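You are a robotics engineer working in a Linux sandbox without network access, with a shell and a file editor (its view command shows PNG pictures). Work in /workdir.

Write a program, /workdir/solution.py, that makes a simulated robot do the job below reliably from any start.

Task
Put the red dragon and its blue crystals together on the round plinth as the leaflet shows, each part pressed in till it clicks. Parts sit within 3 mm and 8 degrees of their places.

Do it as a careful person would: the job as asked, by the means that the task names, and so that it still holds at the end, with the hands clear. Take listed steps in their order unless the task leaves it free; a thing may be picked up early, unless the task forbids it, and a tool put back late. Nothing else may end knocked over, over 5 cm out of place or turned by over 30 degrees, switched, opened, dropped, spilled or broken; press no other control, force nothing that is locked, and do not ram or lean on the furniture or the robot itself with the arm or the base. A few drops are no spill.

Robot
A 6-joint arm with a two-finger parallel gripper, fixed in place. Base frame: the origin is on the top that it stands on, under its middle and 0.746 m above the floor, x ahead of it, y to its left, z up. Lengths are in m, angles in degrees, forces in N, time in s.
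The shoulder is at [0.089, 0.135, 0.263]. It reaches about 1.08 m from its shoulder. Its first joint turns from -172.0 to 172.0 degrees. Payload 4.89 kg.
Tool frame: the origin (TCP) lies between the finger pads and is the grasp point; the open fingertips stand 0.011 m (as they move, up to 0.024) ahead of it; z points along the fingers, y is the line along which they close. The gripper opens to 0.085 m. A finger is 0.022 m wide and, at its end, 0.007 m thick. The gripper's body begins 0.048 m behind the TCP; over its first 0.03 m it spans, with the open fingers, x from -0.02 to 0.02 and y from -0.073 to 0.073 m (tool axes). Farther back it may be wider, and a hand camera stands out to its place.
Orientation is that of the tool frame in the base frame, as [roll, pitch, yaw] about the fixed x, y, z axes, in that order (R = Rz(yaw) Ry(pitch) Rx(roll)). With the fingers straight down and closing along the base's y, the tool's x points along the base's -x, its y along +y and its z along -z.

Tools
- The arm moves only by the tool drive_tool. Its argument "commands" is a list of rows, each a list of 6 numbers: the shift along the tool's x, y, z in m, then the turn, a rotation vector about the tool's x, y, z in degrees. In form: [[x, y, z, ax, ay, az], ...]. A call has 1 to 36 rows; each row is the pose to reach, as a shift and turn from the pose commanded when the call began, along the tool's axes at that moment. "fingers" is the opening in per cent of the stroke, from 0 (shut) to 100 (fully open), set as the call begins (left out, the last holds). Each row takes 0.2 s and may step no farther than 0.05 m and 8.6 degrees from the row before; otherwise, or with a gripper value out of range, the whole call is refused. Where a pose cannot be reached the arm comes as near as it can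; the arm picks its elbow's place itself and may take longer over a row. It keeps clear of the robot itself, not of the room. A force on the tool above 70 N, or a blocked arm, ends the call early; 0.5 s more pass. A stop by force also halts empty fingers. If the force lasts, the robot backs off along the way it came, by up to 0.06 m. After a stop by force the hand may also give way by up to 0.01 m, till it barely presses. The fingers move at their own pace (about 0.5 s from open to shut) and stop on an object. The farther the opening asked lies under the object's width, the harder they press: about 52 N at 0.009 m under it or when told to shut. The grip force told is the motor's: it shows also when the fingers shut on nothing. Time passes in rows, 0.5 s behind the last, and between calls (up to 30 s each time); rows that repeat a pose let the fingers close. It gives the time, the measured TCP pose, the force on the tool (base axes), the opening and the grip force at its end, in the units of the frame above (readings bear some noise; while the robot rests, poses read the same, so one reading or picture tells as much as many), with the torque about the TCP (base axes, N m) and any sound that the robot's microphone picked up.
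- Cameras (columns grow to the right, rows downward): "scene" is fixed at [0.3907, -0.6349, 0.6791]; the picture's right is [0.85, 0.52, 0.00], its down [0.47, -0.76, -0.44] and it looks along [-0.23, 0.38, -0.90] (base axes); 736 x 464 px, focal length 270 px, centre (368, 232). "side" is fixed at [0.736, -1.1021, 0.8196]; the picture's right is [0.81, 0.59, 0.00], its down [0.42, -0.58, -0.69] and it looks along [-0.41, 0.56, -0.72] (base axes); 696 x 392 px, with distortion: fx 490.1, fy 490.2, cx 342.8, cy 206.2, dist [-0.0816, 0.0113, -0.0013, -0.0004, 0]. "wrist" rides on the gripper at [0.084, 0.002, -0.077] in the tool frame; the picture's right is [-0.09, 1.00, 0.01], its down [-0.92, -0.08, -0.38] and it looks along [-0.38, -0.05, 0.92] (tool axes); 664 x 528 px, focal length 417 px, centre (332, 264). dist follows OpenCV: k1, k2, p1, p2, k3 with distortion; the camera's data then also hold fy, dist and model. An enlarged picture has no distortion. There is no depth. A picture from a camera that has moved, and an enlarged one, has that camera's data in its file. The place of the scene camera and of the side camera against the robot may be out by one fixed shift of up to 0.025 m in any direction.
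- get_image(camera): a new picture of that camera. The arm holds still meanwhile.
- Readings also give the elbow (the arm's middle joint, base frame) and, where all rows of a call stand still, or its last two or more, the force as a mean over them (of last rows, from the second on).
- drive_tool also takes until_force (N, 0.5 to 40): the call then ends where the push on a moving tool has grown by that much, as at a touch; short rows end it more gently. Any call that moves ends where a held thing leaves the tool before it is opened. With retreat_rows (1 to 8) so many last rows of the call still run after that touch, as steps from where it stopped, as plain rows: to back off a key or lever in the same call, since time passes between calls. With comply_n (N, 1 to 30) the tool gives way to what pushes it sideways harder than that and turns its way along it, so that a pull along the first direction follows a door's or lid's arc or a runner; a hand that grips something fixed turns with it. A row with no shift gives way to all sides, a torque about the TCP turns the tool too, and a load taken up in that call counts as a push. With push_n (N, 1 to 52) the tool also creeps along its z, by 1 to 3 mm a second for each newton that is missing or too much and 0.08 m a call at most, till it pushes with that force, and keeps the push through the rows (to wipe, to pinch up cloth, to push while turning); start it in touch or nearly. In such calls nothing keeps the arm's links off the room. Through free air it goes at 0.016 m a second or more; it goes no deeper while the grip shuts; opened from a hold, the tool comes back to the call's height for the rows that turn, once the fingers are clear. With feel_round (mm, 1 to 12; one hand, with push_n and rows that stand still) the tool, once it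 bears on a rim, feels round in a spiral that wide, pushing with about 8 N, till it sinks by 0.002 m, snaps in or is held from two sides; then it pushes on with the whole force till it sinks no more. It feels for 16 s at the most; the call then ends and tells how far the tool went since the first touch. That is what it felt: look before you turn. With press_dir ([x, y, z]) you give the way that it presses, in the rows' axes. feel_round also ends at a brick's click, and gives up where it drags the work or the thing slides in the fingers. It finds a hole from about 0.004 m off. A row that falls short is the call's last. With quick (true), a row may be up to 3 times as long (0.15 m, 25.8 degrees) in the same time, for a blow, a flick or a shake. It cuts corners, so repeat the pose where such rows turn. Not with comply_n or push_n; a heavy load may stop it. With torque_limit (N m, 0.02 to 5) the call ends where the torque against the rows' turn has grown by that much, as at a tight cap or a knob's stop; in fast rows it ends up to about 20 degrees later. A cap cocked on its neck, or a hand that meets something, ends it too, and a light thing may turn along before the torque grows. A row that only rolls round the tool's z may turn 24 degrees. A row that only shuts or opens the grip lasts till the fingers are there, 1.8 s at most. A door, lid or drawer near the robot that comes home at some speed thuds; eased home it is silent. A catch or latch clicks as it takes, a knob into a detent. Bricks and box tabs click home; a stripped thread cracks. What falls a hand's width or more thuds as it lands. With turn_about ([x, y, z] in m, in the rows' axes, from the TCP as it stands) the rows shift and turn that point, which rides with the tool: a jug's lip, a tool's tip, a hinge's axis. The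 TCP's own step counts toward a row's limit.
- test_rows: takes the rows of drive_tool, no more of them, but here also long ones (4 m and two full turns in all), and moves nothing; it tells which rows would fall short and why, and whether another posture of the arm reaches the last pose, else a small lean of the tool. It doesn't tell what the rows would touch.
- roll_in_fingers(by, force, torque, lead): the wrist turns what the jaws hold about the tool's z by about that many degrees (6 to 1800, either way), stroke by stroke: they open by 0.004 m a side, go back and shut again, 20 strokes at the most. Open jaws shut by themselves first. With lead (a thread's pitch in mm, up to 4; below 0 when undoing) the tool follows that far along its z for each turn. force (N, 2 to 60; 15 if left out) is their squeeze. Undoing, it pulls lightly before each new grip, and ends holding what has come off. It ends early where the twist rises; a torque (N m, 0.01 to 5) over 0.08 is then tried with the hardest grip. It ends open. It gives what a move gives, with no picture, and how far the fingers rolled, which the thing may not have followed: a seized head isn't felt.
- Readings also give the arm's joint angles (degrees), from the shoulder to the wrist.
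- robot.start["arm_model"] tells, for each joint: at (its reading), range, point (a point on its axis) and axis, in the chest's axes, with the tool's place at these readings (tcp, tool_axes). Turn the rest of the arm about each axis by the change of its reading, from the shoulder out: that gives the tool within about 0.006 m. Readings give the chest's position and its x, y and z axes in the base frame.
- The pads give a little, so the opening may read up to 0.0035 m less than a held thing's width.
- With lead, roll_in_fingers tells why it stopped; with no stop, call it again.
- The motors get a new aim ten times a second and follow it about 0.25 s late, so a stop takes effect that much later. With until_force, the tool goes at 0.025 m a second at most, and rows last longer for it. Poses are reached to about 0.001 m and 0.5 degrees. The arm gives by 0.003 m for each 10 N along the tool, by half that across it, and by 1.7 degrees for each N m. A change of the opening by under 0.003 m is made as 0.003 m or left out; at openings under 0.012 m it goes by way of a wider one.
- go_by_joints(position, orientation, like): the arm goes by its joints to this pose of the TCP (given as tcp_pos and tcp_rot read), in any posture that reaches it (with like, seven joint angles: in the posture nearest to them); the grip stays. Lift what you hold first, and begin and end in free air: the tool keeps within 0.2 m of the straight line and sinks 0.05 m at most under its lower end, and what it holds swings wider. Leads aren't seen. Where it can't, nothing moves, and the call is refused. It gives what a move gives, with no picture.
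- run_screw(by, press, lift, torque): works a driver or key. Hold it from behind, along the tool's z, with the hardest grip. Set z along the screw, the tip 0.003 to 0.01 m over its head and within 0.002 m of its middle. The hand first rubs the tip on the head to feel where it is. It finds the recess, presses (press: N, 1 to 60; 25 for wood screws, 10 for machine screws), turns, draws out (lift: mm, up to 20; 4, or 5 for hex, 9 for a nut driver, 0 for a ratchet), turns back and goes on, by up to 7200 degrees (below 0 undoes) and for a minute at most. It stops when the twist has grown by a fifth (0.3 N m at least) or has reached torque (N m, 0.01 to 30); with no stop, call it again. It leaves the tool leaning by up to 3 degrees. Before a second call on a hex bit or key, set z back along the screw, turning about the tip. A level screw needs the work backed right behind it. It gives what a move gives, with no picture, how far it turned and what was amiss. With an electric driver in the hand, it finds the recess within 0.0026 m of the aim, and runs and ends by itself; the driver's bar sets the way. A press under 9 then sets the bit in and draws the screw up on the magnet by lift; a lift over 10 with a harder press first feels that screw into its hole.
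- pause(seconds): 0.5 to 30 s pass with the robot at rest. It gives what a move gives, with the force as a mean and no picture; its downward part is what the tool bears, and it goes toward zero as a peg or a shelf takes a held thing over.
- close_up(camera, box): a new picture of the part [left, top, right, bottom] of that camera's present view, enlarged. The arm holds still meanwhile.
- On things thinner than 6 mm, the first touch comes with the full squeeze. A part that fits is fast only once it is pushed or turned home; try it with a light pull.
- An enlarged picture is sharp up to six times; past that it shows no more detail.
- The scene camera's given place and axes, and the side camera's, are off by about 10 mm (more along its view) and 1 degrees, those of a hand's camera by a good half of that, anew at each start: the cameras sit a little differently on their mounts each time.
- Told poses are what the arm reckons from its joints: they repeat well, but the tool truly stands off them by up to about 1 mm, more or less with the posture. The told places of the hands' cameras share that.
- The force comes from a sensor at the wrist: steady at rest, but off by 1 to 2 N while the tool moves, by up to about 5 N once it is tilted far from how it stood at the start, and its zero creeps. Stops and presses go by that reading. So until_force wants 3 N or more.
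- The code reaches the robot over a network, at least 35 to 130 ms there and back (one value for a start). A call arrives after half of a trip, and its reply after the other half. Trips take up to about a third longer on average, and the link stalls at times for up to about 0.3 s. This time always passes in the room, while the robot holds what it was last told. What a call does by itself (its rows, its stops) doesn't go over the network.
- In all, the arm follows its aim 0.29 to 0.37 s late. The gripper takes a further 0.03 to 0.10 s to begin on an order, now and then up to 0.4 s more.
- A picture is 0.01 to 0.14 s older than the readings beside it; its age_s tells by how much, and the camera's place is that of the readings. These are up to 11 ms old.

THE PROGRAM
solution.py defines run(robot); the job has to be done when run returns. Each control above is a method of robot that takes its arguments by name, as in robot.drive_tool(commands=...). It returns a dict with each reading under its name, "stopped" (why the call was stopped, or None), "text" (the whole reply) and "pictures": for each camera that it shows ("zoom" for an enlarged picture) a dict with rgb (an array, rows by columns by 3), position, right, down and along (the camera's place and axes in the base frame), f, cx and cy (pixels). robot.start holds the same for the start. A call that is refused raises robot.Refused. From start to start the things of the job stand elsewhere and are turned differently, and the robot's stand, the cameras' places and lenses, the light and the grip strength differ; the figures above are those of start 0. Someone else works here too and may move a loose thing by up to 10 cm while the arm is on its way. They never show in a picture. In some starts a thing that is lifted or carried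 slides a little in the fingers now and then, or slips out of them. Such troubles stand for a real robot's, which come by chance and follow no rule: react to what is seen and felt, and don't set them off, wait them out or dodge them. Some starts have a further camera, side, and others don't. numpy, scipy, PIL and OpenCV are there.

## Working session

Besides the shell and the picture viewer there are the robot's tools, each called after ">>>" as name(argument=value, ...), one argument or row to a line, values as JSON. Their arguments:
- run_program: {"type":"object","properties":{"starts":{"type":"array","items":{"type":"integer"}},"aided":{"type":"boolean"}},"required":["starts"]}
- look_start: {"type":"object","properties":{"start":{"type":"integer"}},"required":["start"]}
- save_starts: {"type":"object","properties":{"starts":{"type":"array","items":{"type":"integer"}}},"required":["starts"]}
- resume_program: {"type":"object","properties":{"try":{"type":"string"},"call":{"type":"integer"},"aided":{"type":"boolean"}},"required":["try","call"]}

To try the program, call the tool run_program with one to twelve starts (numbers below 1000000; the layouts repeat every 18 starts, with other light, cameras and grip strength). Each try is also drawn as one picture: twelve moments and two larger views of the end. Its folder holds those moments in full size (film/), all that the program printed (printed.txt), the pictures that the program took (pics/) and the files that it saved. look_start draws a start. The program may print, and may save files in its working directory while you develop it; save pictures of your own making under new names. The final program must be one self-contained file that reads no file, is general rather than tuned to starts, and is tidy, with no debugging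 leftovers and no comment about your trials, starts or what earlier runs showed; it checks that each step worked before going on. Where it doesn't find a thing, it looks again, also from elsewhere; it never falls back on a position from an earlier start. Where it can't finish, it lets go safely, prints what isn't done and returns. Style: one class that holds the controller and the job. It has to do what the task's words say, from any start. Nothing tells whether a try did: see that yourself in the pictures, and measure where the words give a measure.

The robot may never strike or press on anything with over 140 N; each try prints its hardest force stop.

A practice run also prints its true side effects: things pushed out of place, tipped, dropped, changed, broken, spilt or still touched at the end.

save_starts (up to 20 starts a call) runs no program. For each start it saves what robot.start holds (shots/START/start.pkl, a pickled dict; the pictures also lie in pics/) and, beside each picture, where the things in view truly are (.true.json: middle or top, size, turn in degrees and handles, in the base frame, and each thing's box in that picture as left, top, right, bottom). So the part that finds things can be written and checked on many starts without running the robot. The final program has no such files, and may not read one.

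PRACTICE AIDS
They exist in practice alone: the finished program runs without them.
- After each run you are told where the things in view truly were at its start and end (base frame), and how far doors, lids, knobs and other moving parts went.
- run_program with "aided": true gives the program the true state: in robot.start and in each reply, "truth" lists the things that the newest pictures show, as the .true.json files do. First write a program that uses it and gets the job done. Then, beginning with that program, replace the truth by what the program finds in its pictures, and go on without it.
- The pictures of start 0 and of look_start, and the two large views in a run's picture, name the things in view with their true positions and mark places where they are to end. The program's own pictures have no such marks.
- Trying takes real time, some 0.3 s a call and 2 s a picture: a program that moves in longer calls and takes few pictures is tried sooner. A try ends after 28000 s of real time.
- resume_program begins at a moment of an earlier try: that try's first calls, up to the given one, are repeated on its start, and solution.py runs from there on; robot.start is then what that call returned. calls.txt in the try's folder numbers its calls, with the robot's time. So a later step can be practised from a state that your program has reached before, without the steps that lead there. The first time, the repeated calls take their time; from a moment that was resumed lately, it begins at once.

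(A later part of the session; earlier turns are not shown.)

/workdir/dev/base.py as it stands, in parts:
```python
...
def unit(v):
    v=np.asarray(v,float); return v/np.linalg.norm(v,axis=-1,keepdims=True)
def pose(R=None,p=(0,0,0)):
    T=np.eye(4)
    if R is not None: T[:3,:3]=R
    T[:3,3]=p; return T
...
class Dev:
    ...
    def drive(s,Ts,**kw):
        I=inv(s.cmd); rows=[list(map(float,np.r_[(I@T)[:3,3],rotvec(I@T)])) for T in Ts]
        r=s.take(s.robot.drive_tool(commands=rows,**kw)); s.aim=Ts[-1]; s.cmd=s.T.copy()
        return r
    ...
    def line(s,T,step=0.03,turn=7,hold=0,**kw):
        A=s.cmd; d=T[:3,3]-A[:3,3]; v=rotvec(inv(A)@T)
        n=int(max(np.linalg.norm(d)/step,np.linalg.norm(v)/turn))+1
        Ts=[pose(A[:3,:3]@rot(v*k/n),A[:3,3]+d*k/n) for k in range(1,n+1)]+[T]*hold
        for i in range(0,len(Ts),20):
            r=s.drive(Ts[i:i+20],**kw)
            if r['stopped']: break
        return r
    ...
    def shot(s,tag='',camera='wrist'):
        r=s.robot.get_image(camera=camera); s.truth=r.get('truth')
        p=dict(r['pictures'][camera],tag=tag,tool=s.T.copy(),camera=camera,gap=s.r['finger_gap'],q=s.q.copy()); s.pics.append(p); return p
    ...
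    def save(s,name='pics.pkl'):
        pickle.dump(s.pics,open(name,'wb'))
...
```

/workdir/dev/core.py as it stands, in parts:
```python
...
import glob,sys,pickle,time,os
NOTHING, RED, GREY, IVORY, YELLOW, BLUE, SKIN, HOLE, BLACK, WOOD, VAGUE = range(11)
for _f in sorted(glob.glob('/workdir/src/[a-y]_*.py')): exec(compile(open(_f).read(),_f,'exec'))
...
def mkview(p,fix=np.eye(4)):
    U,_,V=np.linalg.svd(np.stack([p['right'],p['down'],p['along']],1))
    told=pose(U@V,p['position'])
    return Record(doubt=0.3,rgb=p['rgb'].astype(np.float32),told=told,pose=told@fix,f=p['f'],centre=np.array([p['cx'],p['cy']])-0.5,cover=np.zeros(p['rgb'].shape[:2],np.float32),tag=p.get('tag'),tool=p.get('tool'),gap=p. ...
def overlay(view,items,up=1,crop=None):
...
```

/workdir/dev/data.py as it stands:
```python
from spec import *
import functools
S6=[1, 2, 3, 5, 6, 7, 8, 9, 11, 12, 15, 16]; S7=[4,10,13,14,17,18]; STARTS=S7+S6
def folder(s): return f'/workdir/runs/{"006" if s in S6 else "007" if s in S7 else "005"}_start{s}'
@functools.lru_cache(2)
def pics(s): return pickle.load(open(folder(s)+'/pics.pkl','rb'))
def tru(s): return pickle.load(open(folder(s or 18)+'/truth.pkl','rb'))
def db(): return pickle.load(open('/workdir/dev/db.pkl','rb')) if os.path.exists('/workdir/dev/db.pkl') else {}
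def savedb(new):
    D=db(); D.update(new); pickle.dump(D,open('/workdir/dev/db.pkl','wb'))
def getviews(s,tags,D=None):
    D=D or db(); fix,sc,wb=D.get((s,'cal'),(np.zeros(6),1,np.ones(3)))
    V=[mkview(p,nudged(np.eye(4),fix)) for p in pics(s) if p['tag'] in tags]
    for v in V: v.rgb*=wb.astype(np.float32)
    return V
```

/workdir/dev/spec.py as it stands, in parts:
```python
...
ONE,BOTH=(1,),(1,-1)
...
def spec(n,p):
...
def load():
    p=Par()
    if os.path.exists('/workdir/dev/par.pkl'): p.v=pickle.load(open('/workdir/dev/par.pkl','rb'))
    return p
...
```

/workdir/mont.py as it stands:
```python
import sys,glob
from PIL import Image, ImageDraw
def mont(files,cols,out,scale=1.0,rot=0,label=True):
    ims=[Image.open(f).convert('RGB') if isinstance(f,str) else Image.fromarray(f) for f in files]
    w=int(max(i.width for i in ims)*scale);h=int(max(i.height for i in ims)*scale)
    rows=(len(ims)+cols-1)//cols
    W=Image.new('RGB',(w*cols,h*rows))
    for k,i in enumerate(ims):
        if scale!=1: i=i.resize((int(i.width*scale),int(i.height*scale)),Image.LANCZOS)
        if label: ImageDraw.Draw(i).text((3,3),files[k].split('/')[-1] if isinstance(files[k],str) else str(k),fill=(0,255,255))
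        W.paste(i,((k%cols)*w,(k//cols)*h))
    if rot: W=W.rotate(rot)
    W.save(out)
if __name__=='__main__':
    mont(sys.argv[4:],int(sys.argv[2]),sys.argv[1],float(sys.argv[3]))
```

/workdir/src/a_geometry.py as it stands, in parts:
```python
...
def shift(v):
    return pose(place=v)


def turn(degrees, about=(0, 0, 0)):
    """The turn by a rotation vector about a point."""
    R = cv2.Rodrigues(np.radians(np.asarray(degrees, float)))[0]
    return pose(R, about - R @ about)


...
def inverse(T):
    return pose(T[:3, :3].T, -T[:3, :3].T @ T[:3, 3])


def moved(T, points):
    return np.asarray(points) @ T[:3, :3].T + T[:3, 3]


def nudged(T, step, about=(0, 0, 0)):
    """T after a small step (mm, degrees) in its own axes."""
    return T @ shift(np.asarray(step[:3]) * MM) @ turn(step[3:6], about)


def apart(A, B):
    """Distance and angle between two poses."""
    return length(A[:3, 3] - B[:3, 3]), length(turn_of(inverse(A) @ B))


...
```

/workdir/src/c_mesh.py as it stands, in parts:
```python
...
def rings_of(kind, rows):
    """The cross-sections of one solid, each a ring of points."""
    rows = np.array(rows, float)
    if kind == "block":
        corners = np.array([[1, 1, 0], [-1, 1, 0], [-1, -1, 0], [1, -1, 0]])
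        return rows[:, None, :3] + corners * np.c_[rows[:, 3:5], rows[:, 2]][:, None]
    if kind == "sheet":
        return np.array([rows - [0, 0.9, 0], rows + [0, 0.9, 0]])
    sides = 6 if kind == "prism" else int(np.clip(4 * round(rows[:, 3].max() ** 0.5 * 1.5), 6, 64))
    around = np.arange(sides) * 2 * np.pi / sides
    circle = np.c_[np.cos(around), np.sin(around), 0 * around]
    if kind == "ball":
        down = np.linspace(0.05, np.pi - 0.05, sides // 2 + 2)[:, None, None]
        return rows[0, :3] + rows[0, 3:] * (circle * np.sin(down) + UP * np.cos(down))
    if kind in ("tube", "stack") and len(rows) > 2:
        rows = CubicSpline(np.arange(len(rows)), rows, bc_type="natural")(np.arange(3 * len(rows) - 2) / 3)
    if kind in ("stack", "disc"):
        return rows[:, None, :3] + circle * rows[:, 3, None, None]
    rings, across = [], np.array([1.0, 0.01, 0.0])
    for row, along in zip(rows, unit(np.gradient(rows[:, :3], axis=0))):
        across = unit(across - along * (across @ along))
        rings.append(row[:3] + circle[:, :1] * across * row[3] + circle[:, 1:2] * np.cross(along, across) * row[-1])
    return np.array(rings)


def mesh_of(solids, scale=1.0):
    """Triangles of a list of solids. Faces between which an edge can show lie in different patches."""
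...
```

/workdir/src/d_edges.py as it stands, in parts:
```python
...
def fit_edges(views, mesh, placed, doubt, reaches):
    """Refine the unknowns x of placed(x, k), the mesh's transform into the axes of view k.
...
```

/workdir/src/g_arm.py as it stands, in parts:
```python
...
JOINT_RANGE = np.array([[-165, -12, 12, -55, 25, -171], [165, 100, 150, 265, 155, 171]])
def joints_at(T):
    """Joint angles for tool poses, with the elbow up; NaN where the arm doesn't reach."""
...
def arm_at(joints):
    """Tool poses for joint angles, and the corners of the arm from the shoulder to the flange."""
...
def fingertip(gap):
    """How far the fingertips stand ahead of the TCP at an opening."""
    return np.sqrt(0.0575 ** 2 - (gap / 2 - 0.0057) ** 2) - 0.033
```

View /workdir/v/a.png

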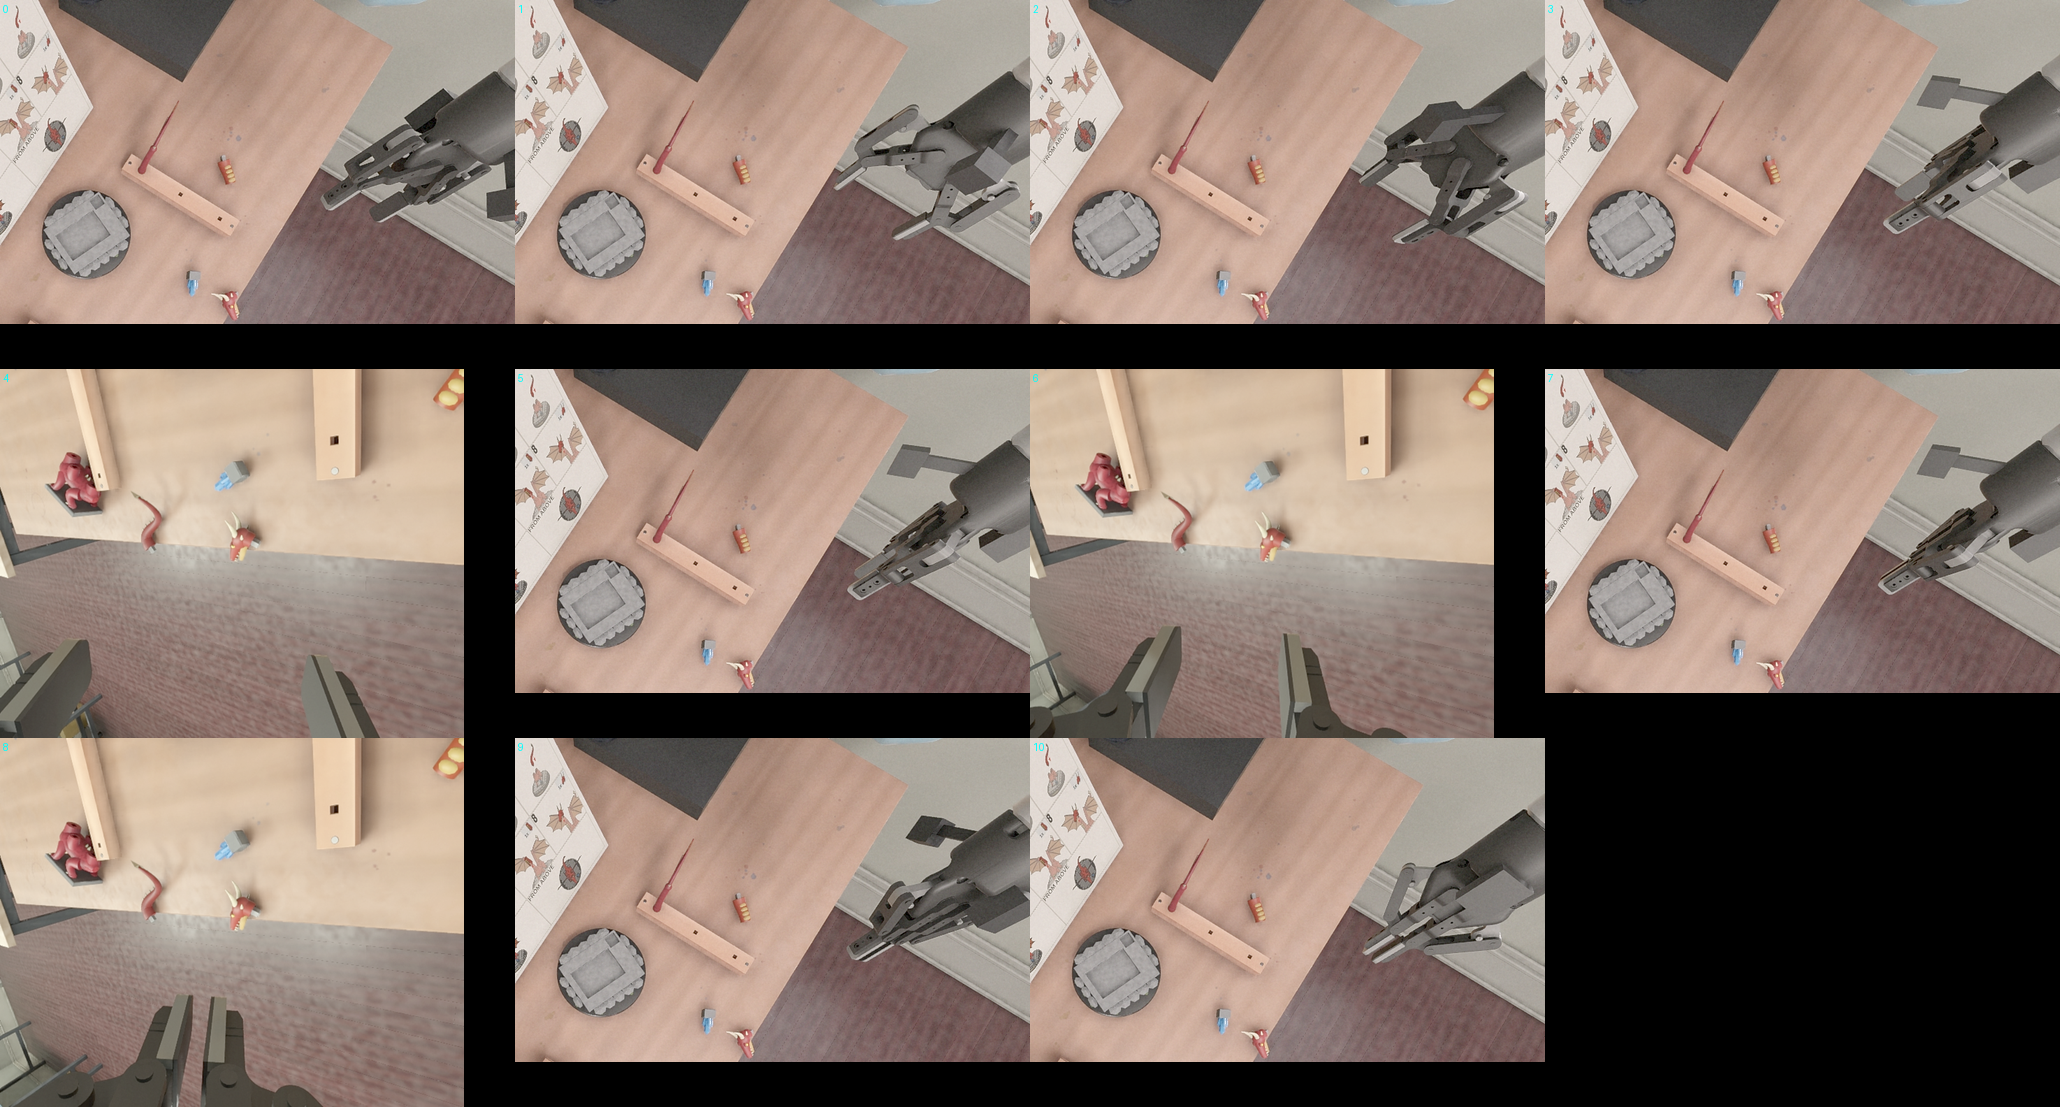

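```bash
cd /workdir && python3 - <<'E'
s=open('src/c_mesh.py').read()
s=s.replace('''    if kind == "block":
        corners = np.array([[1, 1, 0], [-1, 1, 0], [-1, -1, 0], [1, -1, 0]])
''','''    corners = np.array([[1, 1, 0], [-1, 1, 0], [-1, -1, 0], [1, -1, 0]])
    if kind == "block":
''')
s=s.replace('sides = 6 if kind == "prism" else int(','sides = int(')
s=s.replace('circle = np.c_[np.cos(around), np.sin(around), 0 * around]','circle = corners if kind == "bar" else np.c_[np.cos(around), np.sin(around), 0 * around]')
open('src/c_mesh.py','w').write(s)
E
cat >> src/g_arm.py <<'E'


def hand_solids(gap):
    """The hand in the tool frame (mm): pads, finger links, palm, the camera and the box opposite it."""
    y, z = gap / 2 / MM, fingertip(gap) / MM
    lever, far = np.array([y - 5.1, z + 32.5]), np.hypot(y - 5.1, z + 32.5)
    swing = np.arctan2(lever[1], lever[0]) - np.arccos((far ** 2 + 31.8 ** 2 - 48 ** 2) / (2 * far * 31.8))
    knee = [0, 30.6 + 31.8 * np.cos(swing), -83.5 + 31.8 * np.sin(swing)]
    return [("block", BLACK, BOTH, [[0, y + 3.75, z - 37.5, 11, 3.75], [0, y + 3.75, z, 11, 3.75]]),
            ("block", BLACK, BOTH, [[0, y + 22, z - 56, 7.5, 8], [0, y + 15, z - 45, 7.5, 14],
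                                    [0, y + 9, z - 30, 7.5, 5], [0, y + 8, z - 7, 7.5, 3]]),
            ("bar", BLACK, BOTH, [[0, 13.2, -77.5, 19.5, 6], [0, y + 7.5 + (y - 5.7) / 10, z - 39, 19.5, 6]]),
            ("bar", BLACK, BOTH, [knee + [13.5, 7], [0, y + 25.5, z - 46, 13.5, 6]]),
            ("bar", BLACK, BOTH, [[0, 30.6, -83.5, 7, 7], knee + [7, 7]]),
            ("block", BLACK, ONE, [[0, 0, -100, 32, 42], [0, 0, -78, 28, 42], [0, 0, -63, 20, 20]]),
            ("disc", BLACK, ONE, [[0, 0, -190, 44], [0, 0, -140, 42], [0, 0, -100, 38]]),
            ("bar", BLACK, ONE, [[96, 0, -104, 16, 16], [82, 0, -76, 16, 16]]),
            ("bar", BLACK, ONE, [[35, 0, -140, 6, 10], [88, 0, -98, 6, 10]]),
            ("block", BLACK, ONE, [[-52, 0, -145, 18, 25], [-52, 0, -95, 18, 25]])]
E
sed -i 's/^NOTHING, RED/ONE,BOTH=(1,),(1,-1)\nNOTHING, RED/' dev/core.py
cd dev; cat > t9.py <<'E'
from data import *
P=pickle.load(open('../runs/009_start18/pics.pkl','rb')); D=db(); ims=[]
V=[mkview(q) for q in P[3:] if q['camera']=='scene']
W=V[:4]; m=mesh_of(hand_solids(0.085)[:5])
x,_,sh=fit_edges(W,m,lambda x,k:shift(x*MM)@inverse(W[k].pose)@W[k].tool,np.ones(3)*15,(15,10,8,6,4,3,2,1)); print(x,sh)
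for v in V: v.pose=v.pose@shift(-x*MM)
V+=[mkview(q,nudged(np.eye(4),D[18,'cal'][0])) for q in P[3:] if q['camera']=='wrist'][1:]
for v in [V[k] for k in (0,1,3,7,8,9)]:
    v.rgb=255*(v.rgb/255)**0.6; ims.append(overlay(v,[(mesh_of(hand_solids(v.gap)),v.tool)],crop=640))
mont(ims,3,'../v/a.png')
E
python3 t9.py
```

```text
[11.7071 -4.0144  7.8645] 0.3309166235111341
```

View /workdir/v/a.png

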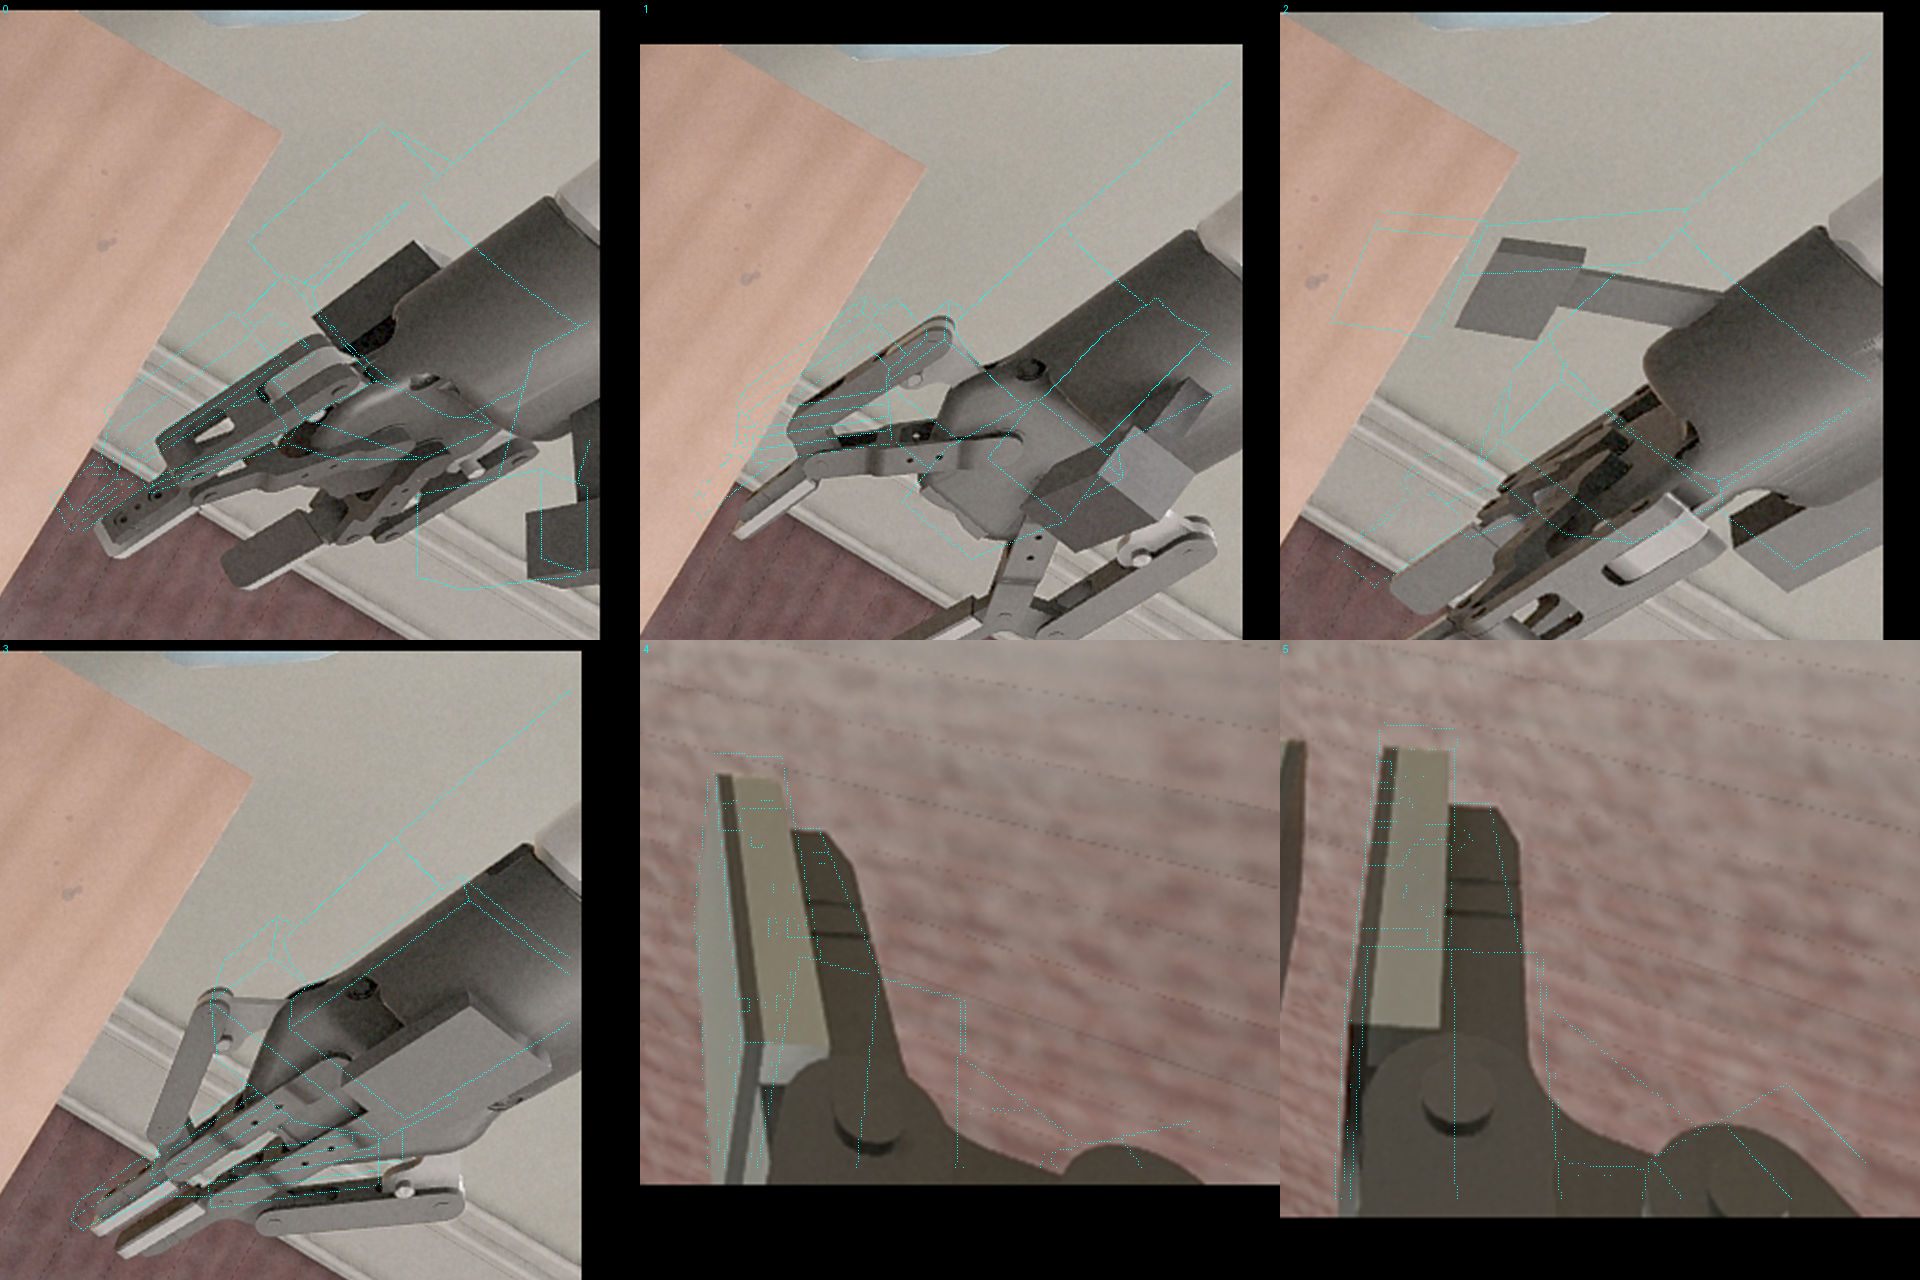

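```bash
cd /workdir && python3 - <<'E'
s=open('src/g_arm.py').read()
s=s[:s.index('def hand_solids')]+'''def hand_solids(gap):
    """Pads, finger links, palm, camera and the box opposite it, with x as the line along which the fingers close."""
    x, z = gap / 2 / MM, fingertip(gap) / MM
    far = np.hypot(x - 5.1, z + 32.5)
    swing = np.arctan2(z + 32.5, x - 5.1) - np.arccos((far ** 2 + 31.8 ** 2 - 48 ** 2) / (2 * far * 31.8))
    knee = [30.6 + 31.8 * np.cos(swing), 0, -83.5 + 31.8 * np.sin(swing)]
    return [("block", BLACK, BOTH, [[x + 3.75, 0, z - 37.5, 3.75, 11], [x + 3.75, 0, z, 3.75, 11]]),
            ("block", BLACK, BOTH, [[x + 22, 0, z - 56, 8, 7.5], [x + 13, 0, z - 45, 12, 7.5],
                                    [x + 9, 0, z - 32, 5, 7.5], [x + 8, 0, z - 6, 3.5, 7.5]]),
            ("bar", BLACK, BOTH, [[13.2, 0, -77.5, 6, 19.5], [x * 1.1 + 7, 0, z - 39, 6, 19.5]]),
            ("bar", BLACK, BOTH, [knee + [6, 13.5], [x + 24.5, 0, z - 47, 6, 13.5]]),
            ("bar", BLACK, BOTH, [[30.6, 0, -83.5, 7, 7], knee + [7, 13]]),
            ("block", BLACK, ONE, [[0, 0, -100, 42, 30], [0, 0, -78, 40, 20], [0, 0, -63, 20, 16]]),
            ("disc", BLACK, ONE, [[0, 0, -190, 44], [0, 0, -140, 40], [0, 0, -90, 38]]),
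            ("bar", BLACK, ONE, [[0, -96, -104, 16, 16], [0, -82, -76, 16, 16]]),
            ("bar", BLACK, ONE, [[0, -35, -140, 10, 6], [0, -88, -98, 10, 6]]),
            ("block", BLACK, ONE, [[0, 52, -145, 25, 18], [0, 52, -95, 25, 18]])]


def hand_mesh(gap, pieces=slice(None)):
    mesh = mesh_of(hand_solids(gap)[pieces])
    mesh.points = moved(turn(90 * UP), mesh.points)
    return mesh
'''
open('src/g_arm.py','w').write(s)
E
cd dev; sed -i 's/mesh_of(hand_solids(0.085)\[:5\])/hand_mesh(0.085,slice(7))/; s/mesh_of(hand_solids(v.gap))/hand_mesh(v.gap)/; s/(15,10,8,6,4,3,2,1)/(20,20,15,15,10,10,8,6,4,3,2,1)/;s/shift(x\*MM)@inverse/shift((x+[15,10,0])*MM)@inverse/;s/shift(-x\*MM)/shift(-(x+[15,10,0])*MM)/' t9.py; python3 t9.py
```

```text
[37.596  -2.7926 29.3884] 0.3439153439153439
```

View /workdir/v/a.png

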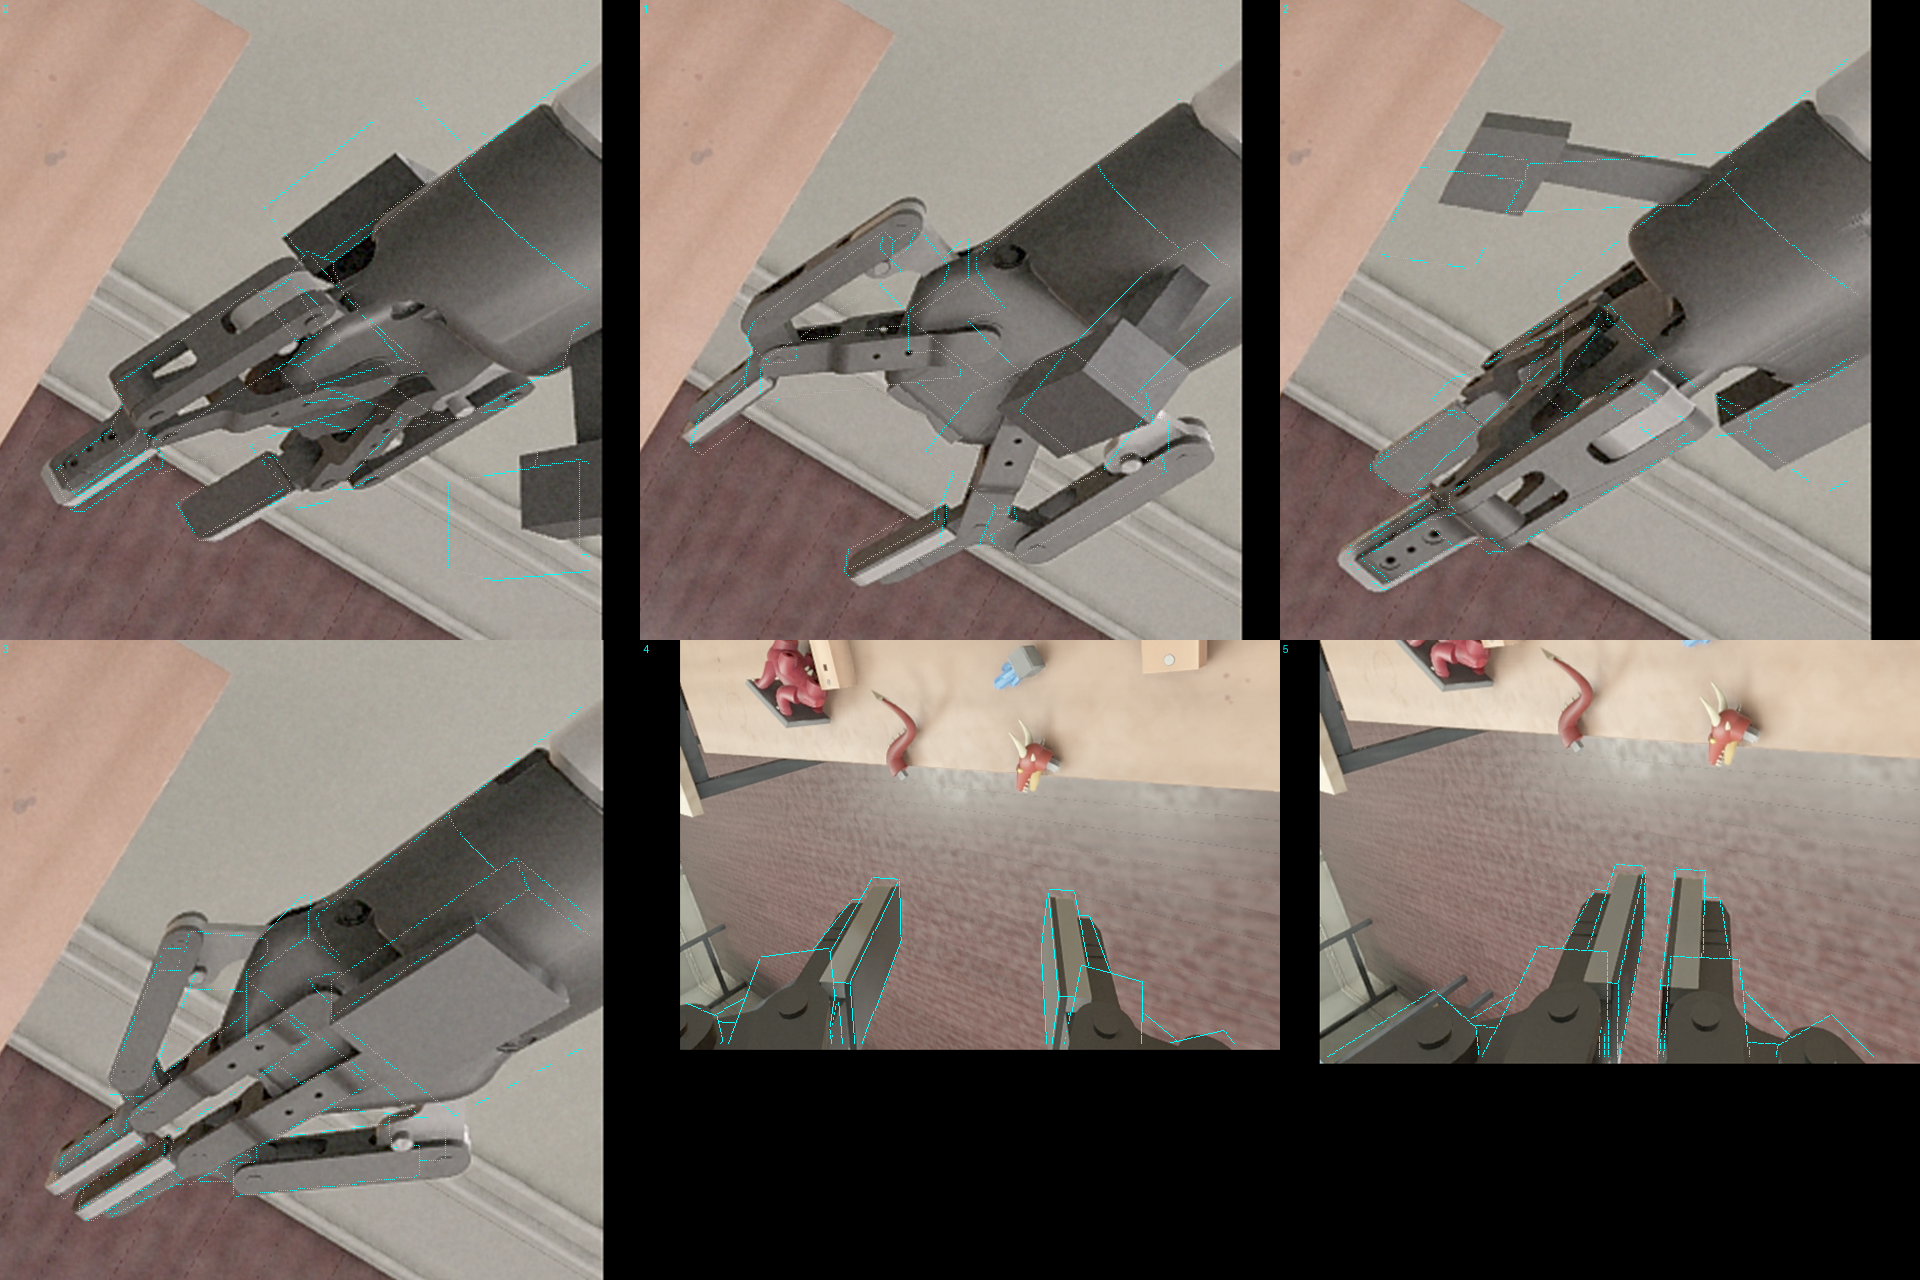

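```bash
cd /workdir && python3 - <<'E'
s=open('src/g_arm.py').read()
s=s.replace("[[0, -96, -104, 16, 16], [0, -82, -76, 16, 16]]","[[0, -101, -126, 16, 16], [0, -83, -80, 16, 16]]").replace("[[0, -35, -140, 10, 6], [0, -88, -98, 10, 6]]","[[0, -35, -138, 10, 7], [0, -88, -108, 10, 7]]").replace("[[0, 52, -145, 25, 18], [0, 52, -95, 25, 18]]","[[0, 46, -135, 22, 15], [0, 46, -88, 22, 15]]").replace("[x * 1.1 + 7, 0, z - 39, 6, 19.5]","[x * 1.08 + 7, 0, z - 40.5, 5.5, 19.5]").replace("-83.5 + 31.8 * np.sin(swing)]","-88 + 31.8 * np.sin(swing)]").replace("knee + [6, 13.5]","knee + [8, 13.5]")
open('src/g_arm.py','w').write(s)
E
cat > dev/exp.py <<'E'
from data import *
import base
class X(base.Dev):
    def rows(s,Ts,**kw):
        for i in range(0,len(Ts),24): r=s.drive(list(Ts[i:i+24]),**kw)
        return r
    def go(s,T,**kw):
        a,b=joints_at(s.T),joints_at(T); assert ((b>JOINT_RANGE[0]-3)&(b<JOINT_RANGE[1]+3)).all(),b
        for n in range(2,200):
            Ts=arm_at(np.linspace(a,b,n))[0]; d=np.array([apart(A,B) for A,B in zip(Ts,Ts[1:])]).max(0)
            if d[0]<0.04 and d[1]<7.5: break
        s.rows(Ts[1:],**kw); s.line(T)
    def grip(s,gap): return s.drive([s.T]*2,fingers=float(np.clip(gap/0.085*100,0,100)))
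    def up(s,dz,**kw): return s.line(shift(UP*dz)@s.T,**kw)
    def over(s,T,z=0.2,**kw):
        if s.T[2,3]<z: s.up(z-s.T[2,3])
        s.go(shift(UP*(z-T[2,3]))@T,**kw)
def grasp(tip,z,y,width):
    z=unit(z); y=unit(y-z*(z@np.array(y))); return pose(np.c_[np.cross(y,z),y,z],np.array(tip)-z*fingertip(width))
def ok(T):
    q=joints_at(T); return ((q>JOINT_RANGE[0])&(q<JOINT_RANGE[1])).all()
FLIP=turn(180*UP)
E
cd dev; python3 - <<'E'
from exp import *
D=db()
for s in S7:
  print(s)
  C=D[s,'crystal']; P=D[s,'plinth']; sc=D[s,'cal'][1]
  C=max((C@turn(90*k*UP) for k in range(4)),key=lambda T:T[2,1])
  G=grasp([0,0,0.019],[0,-1,-1],[1,0,0],0.021)
  for g in (G,G@FLIP): print(' cr',joints_at(C@g).round(),ok(C@g),[bool(ok(P@turn(90*k*UP)@g)) for k in range(4)])
  B=D[s,'body']
  G=grasp([0,0,0.05],[-1,0,-1],[0,1,0],0.021)
  for g in (G,G@FLIP): print(' bo',joints_at(B@g).round(),ok(B@g),joints_at(P@g).round(),ok(P@g))
p=load()
for r in spec('body',p): print(r[0],np.round(r[3],1).tolist())
E
```

```text
4
 cr [-107.   29.  135.  128.  117.  -31.] True [True, True, False, True]
 cr [-107.   29.  135.  128.  117.  149.] True [False, True, True, True]
 bo [-68.  78.  30.  74. 135. 133.] True [-86.  43.  99. 124. 132. -65.] True
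 bo [-68.  78.  30.  74. 135. -47.] True [-86.  43.  99. 124. 132. 115.] True
10
 cr [-125.   45.  146.  198.   46.  101.] True [True, True, False, True]
 cr [-125.   45.  146.  198.   46.  -79.] True [False, True, True, True]
 bo [-74.  nan  nan  nan 135. 134.] False [-63.  46.  95. 127. 133. -70.] True
 bo [-74.  nan  nan  nan 135. -46.] False [-63.  46.  95. 127. 133. 110.] True
13
 cr [-96.  36. 116. 114. 115. -28.] True [True, True, True, True]
 cr [-96.  36. 116. 114. 115. 152.] True [True, True, True, True]
 bo [-113.   nan   nan   nan   55. -149.] False [-104.   40.  114.  154.   45.   90.] True
 bo [-113.   nan   nan   nan   55.   31.] False [-104.   40.  114.  154.   45.  -90.] True
14
 cr [-90.  29. 131. 116.  85.   5.] True [True, False, True, True]
 cr [ -90.   29.  131.  116.   85. -175.] False [True, True, True, True]
 bo [-74.  nan  nan  nan 134. 135.] False [-95.  46. 137. 227.  78. 168.] True
 bo [-74.  nan  nan  nan 134. -45.] False [-95.  46. 137. 227.  78. -12.] True
17
 cr [ -97.   52.  142.  224.  124. -137.] True [True, True, True, True]
 cr [-97.  52. 142. 224. 124.  43.] True [True, True, True, True]
 bo [-107.   65.   79.  171.   42.  -55.] True [-75.  62.  55.  80. 119. -34.] True
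 bo [-107.   65.   79.  171.   42.  125.] True [-75.  62.  55.  80. 119. 146.] True
18
 cr [-69.  59.  64.  79.  94.  -4.] True [True, True, True, True]
 cr [-69.  59.  64.  79.  94. 176.] False [True, True, True, True]
 bo [-91.  65.  82. 186.  51. -37.] True [-117.   34.  129.  159.   45.   84.] True
 bo [-91.  65.  82. 186.  51. 143.] True [-117.   34.  129.  159.   45.  -96.] True
block [[0.0, 0.0, 0.0, 27.6, 42.4], [0.0, 0.0, 1.6, 29.2, 44.0], [0.0, 0.0, 9.5, 29.2, 44.0]]
tube [[0.0, -48.1, 50.3, 5.8, 6.6], [0.0, -38.0, 49.7, 15.9, 15.2], [0.0, -20.0, 48.1, 20.4, 20.6], [0.0, 2.0, 45.5, 18.0, 18.0], [0.0, 24.0, 43.0, 17.1, 17.2], [0.0, 40.0, 41.1, 12.1, 12.9], [0.0, 49.2, 40.0, 6.2, 6.1]]
stack [[0.0, -31.3, 50.0, 15.1], [0.0, -31.4, 75.6, 11.9]]
stack [[6.4, -2.4, 46.0, 11.0], [14.7, -2.1, 58.0, 9.5], [14.7, -2.1, 71.4, 8.4]]
stack [[0.0, 36.6, 43.0, 11.6], [0.0, 35.5, 60.9, 10.4]]
block [[0.0, -31.4, 75.1, 3.9, 3.9], [0.0, -31.4, 75.6, 3.9, 3.9]]
block [[14.7, -2.1, 70.9, 3.9, 3.9], [14.7, -2.1, 71.4, 3.9, 3.9]]
block [[0.0, 35.5, 60.4, 3.9, 3.9], [0.0, 35.5, 61.0, 3.9, 3.9]]
tube [[14.6, -23.1, 43.9, 9.4], [20.4, -17.9, 34.2, 7.4], [22.5, -20.0, 21.9, 5.7], [19.9, -28.4, 11.7, 4.8]]
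tube [[13.6, 29.1, 37.8, 10.5], [19.8, 15.7, 32.0, 8.5], [21.9, 17.5, 21.4, 6.5], [21.1, 28.7, 12.2, 4.2]]
ball [[19.9, -31.3, 12.7, 6.2, 7.6, 3.8]]
ball [[21.0, 25.6, 12.6, 6.0, 7.6, 3.6]]
cone [[0.0, 11.3, 59.1, 2.6], [0.0, 14.8, 67.7, 0.2]]
cone [[0.0, 18.1, 58.0, 3.1], [0.0, 22.2, 67.6, 0.2]]
ball [[0.0, -43.9, 45.1, 10.3, 7.3, 4.7]]
ball [[0.0, -39.3, 38.6, 9.0, 5.6, 4.0]]
ball [[0.0, -28.5, 32.8, 10.3, 7.0, 4.4]]
ball [[0.0, -5.3, 30.1, 10.0, 6.6, 3.7]]
ball [[0.0, 6.2, 30.4, 9.9, 6.4, 4.1]]
```

```bash
cd /workdir && cat > solution.py <<'E'
import sys; sys.path.insert(0,'/workdir/dev')
from exp import *
def run(robot):
    d=X(robot); s=18; D=db(); sc=D[s,'cal'][1]; P=D[s,'plinth']
    C=max((D[s,'crystal']@turn(90*k*UP) for k in range(4)),key=lambda T:T[2,1])
    G=grasp([0,-0.0005,0.0195],[0,-1,-1],[1,0,0],0.021)
    d.over(C@G,fingers=42); d.line(shift(UP*0.03)@C@G); d.line(C@G,step=0.005,until_force=5); d.say('at'); d.shot('cr')
    d.grip(0); d.say('grip'); d.up(0.15); d.say('up'); d.shot('cr')
    S=min((P@shift(np.array([37.73,-51.33,27.5])*MM*sc)@turn(90*k*UP) for k in range(4)),key=lambda S:apart(S@G,d.T)[1])
    d.over(S@G); d.line(shift(UP*0.02)@S@G); d.line(shift(UP*0.003)@S@G); d.say('above'); d.shot('cr')
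    for k in range(16):
        d.up(-0.001); d.say(k,'click' in d.r['text'])
        if d.r['wrist_force'][2]>35: break
    d.shot('cr'); d.grip(0.035); d.say('open'); d.shot('cr'); d.up(0.1); d.shot('cr')
    B=D[s,'body']; G=grasp(np.array([11,-2.1,64.5])*MM*sc,[-1,0,-0.9],[0,1,0],0.017)
    d.over(B@G,fingers=30); d.line(B@G@shift([0,0,-0.03])); d.shot('bo'); d.line(B@G,step=0.005,until_force=5); d.say('at'); d.shot('bo')
    d.grip(0); d.say('grip'); d.shot('bo'); d.up(0.15); d.say('up'); d.shot('bo')
    S=P@shift(np.array([0,8.42,27.5])*MM*sc)
    d.over(S@G,0.25); d.line(shift(UP*0.06)@S@G); d.shot('bo'); d.line(shift(UP*0.003)@S@G); d.say('above'); d.shot('bo')
    for k in range(16):
        d.up(-0.001); d.say(k,'click' in d.r['text'])
        if d.r['wrist_force'][2]>35: break
    d.shot('bo'); d.grip(0.026); d.say('open'); d.shot('bo'); d.line(d.T@shift([0,0,-0.05])); d.shot('bo'); d.up(0.1)
    d.save()
E
```

```text
(no output)
```

>>> run_program(
  starts=[18],
  aided=true,
)

```text
start 18: the program ran to its end; ended at 75 s after 74 calls; force stops 0; side effects: none; picture: runs/010_start18/film.png
truly, at the start (base frame, m): dragon plinth middle [0.149, -0.537, 0.008], turned 158.0 degrees; crystal cluster middle [0.377, -0.507, 0.005], turned 117.0 degrees; dragon body middle [0.361, -0.82, 0.02], turned 142.0 degrees; dragon tail middle [0.431, -0.669, 0.016], turned 95.0 degrees; dragon wing middle [0.171, -0.807, 0.064], turned 90.0 degrees; dragon wing middle [0.171, -0.321, 0.064], turned 90.0 degrees; dragon neck middle [0.313, -0.276, 0.004], turned -128.0 degrees; dragon head middle [0.459, -0.502, 0.004], turned 18.0 degrees
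truly, at the end (base frame, m): dragon plinth middle [0.149, -0.537, 0.008], turned 158.0 degrees; crystal cluster middle [0.032, -0.49, 0.019], turned 166.0 degrees; dragon body middle [0.354, -0.652, 0.031], turned 170.0 degrees; dragon tail middle [0.432, -0.669, 0.016], turned 93.0 degrees; dragon wing middle [0.171, -0.807, 0.064], turned 90.0 degrees; dragon wing middle [0.171, -0.321, 0.064], turned 90.0 degrees; dragon neck middle [0.313, -0.276, 0.004], turned -128.0 degrees; dragon head middle [0.459, -0.502, 0.004], turned 18.0 degrees; leaflet middle [-0.076, -0.509, 0.122], turned 89.0 degrees
0.3   
13 t31.9 p [ 142.3 -493.   183.1] err [0. 0. 1.] [0. 0. 0.] F [0.0, 0.4, 0.4] gap 0.0211 59.5   
14 t32.8 p [ 142.3 -493.   183.1] err [0. 0. 1.] [0. 0. 0.] F [-0.1, 0.4, 0.3] gap 0.0211 59.3   
15 t33.7 p [ 142.3 -493.   183.1] err [0. 0. 1.] [0. 0. 0.] F [-0.1, 0.6, 0.4] gap 0.0211 59.8   
open t35.1 p [ 142.3 -493.   183.1] err [0. 0. 0.] [0. 0. 0.] F [-0.1, 0.5, 0.6] gap 0.0348 0.1   
at t44.4 p [ 322.4 -793.4   44.5] err [-0.8 -0.5  0.9] [ 0.3  0.2 -0.1] F [-0.1, 0.8, 2.5] gap 0.0255 0.7   
grip t45.8 p [ 322.4 -793.5   43.8] err [ 0.  -0.1 -0.7] [-0.1 -0.   0. ] F [0.8, 0.7, 2.7] gap 0.0141 59.5   
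up t47.9 p [ 323.1 -793.2  194. ] err [0.7 0.3 0.2] [0.  0.1 0. ] F [0.5, 0.4, -1.0] gap 0.0141 59.8   
above t55.7 p [ 161.1 -648.5  253.2] err [  41.5 -117.1  147.7] [-44.3  24.4  43.8] F [0.2, 0.3, -0.9] gap 0.0136 60.0   
0 t56.7 p [ 161.1 -648.5  253.2] err [0. 0. 1.] [0. 0. 0.] F [0.4, 0.4, -1.0] gap 0.0136 59.6   
1 t57.6 p [ 161.1 -648.5  253.2] err [0. 0. 1.] [0. 0. 0.] F [0.2, 0.4, -0.6] gap 0.0136 59.8   
2 t58.5 p [ 161.1 -648.5  253.2] err [0. 0. 1.] [0. 0. 0.] F [0.3, 0.3, -0.9] gap 0.0136 59.9   
3 t59.4 p [ 161.1 -648.5  253.2] err [0. 0. 1.] [0. 0. 0.] F [0.3, 0.3, -0.9] gap 0.0136 59.3   
4 t60.3 p [ 161.1 -648.5  253.2] err [0. 0. 1.] [0. 0. 0.] F [0.3, 0.2, -0.7] gap 0.0136 59.5   
5 t61.3 p [ 161.1 -648.5  253.2] err [0. 0. 1.] [0. 0. 0.] F [0.2, 0.2, -0.7] gap 0.0136 59.8   
6 t62.2 p [ 161.1 -648.5  253.2] err [0. 0. 1.] [0. 0. 0.] F [0.2, 0.4, -0.9] gap 0.0136 59.3   
7 t63.1 p [ 161.1 -648.5  253.2] err [0. 0. 1.] [0. 0. 0.] F [0.2, 0.3, -0.9] gap 0.0136 59.3   
8 t64.1 p [ 161.1 -648.5  253.2] err [0. 0. 1.] [0. 0. 0.] F [0.5, 0.4, -0.8] gap 0.0136 60.1   
9 t65.0 p [ 161.1 -648.5  253.2] err [0. 0. 1.] [0. 0. 0.] F [0.3, 0.4, -1.0] gap 0.0136 59.9   
10 t65.9 p [ 161.1 -648.5  253.2] err [0. 0. 1.] [0. 0. 0.] F [0.2, 0.1, -0.8] gap 0.0136 59.8   
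11 t66.8 p [ 161.1 -648.5  253.2] err [0. 0. 1.] [0. 0. 0.] F [0.3, 0.2, -0.6] gap 0.0136 59.7   
12 t67.7 p [ 161.1 -648.5  253.2] err [0. 0. 1.] [0. 0. 0.] F [0.0, 0.3, -0.8] gap 0.0136 60.0   
13 t68.7 p [ 161.1 -648.5  253.2] err [0. 0. 1.] [0. 0. 0.] F [0.3, 0.3, -0.8] gap 0.0136 59.9   
14 t69.6 p [ 161.1 -648.5  253.2] err [0. 0. 1.] [0. 0. 0.] F [0.2, 0.3, -0.8] gap 0.0136 59.5   
15 t70.5 p [ 161.1 -648.5  253.2] err [0. 0. 1.] [0. 0. 0.] F [0.3, 0.6, -0.6] gap 0.0136 60.1   
open t71.9 p [ 161.1 -648.5  253.2] err [0. 0. 0.] [0. 0. 0.] F [0.4, 0.2, 0.5] gap 0.026 0.1
```

```bash
cd /workdir && head -8 runs/010_start18/printed.txt; head -22 runs/010_start18/calls.txt | tr '\n' ';'
```

```text
at t8.3 p [ 382.1 -517.1   22.2] err [-0.   0.   0.5] [-0.3  0.2  0. ] F [-0.5, 0.3, 0.1] gap 0.0361 0.0   
grip t9.7 p [ 382.  -517.2   22.2] err [-0.1 -0.1  0. ] [0. 0. 0.] F [-0.8, 0.0, 0.4] gap 0.0211 59.3   
up t11.7 p [ 382.  -516.9  172.5] err [0.  0.3 0.3] [ 0.  -0.1 -0.1] F [-1.0, 0.3, -0.5] gap 0.0211 59.8   
above t19.0 p [ 142.4 -492.9  191.5] err [ 24.2 -24.2 130. ] [18.2  1.5 -1.9] F [-0.1, 0.4, 0.6] gap 0.0211 59.2   
0 t20.0 p [ 142.7 -493.1  190.5] err [ 0.3 -0.2  0. ] [0. 0. 0.] F [0.2, 0.5, 0.4] gap 0.0211 59.8   
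1 t20.9 p [ 142.4 -492.9  189.5] err [-0.3  0.2  0. ] [0. 0. 0.] F [0.0, 0.2, 0.9] gap 0.0211 59.7   
2 t21.8 p [ 142.7 -493.1  188.2] err [ 0.3 -0.2 -0.3] [0. 0. 0.] F [0.3, 0.0, 0.8] gap 0.0211 59.4   
3 t22.7 p [ 142.6 -493.   187.3] err [-0.1  0.1  0.1] [0. 0. 0.] F [0.3, 0.0, 0.8] gap 0.0211 59.8   
1 3.8 s drive_tool;2 4.7 s drive_tool;3 6.4 s drive_tool;4 8.3 s drive_tool;5 8.4 s get_image;6 9.7 s drive_tool;7 11.7 s drive_tool;8 11.7 s get_image;9 12.7 s drive_tool;10 16.2 s drive_tool;11 17.1 s drive_tool;12 18.0 s drive_tool;13 19.0 s drive_tool;14 19.1 s get_image;15 20.0 s drive_tool;16 20.9 s drive_tool;17 21.8 s drive_tool;18 22.7 s drive_tool;19 23.6 s drive_tool;20 24.6 s drive_tool;21 25.5 s drive_tool;22 26.4 s drive_tool;
```

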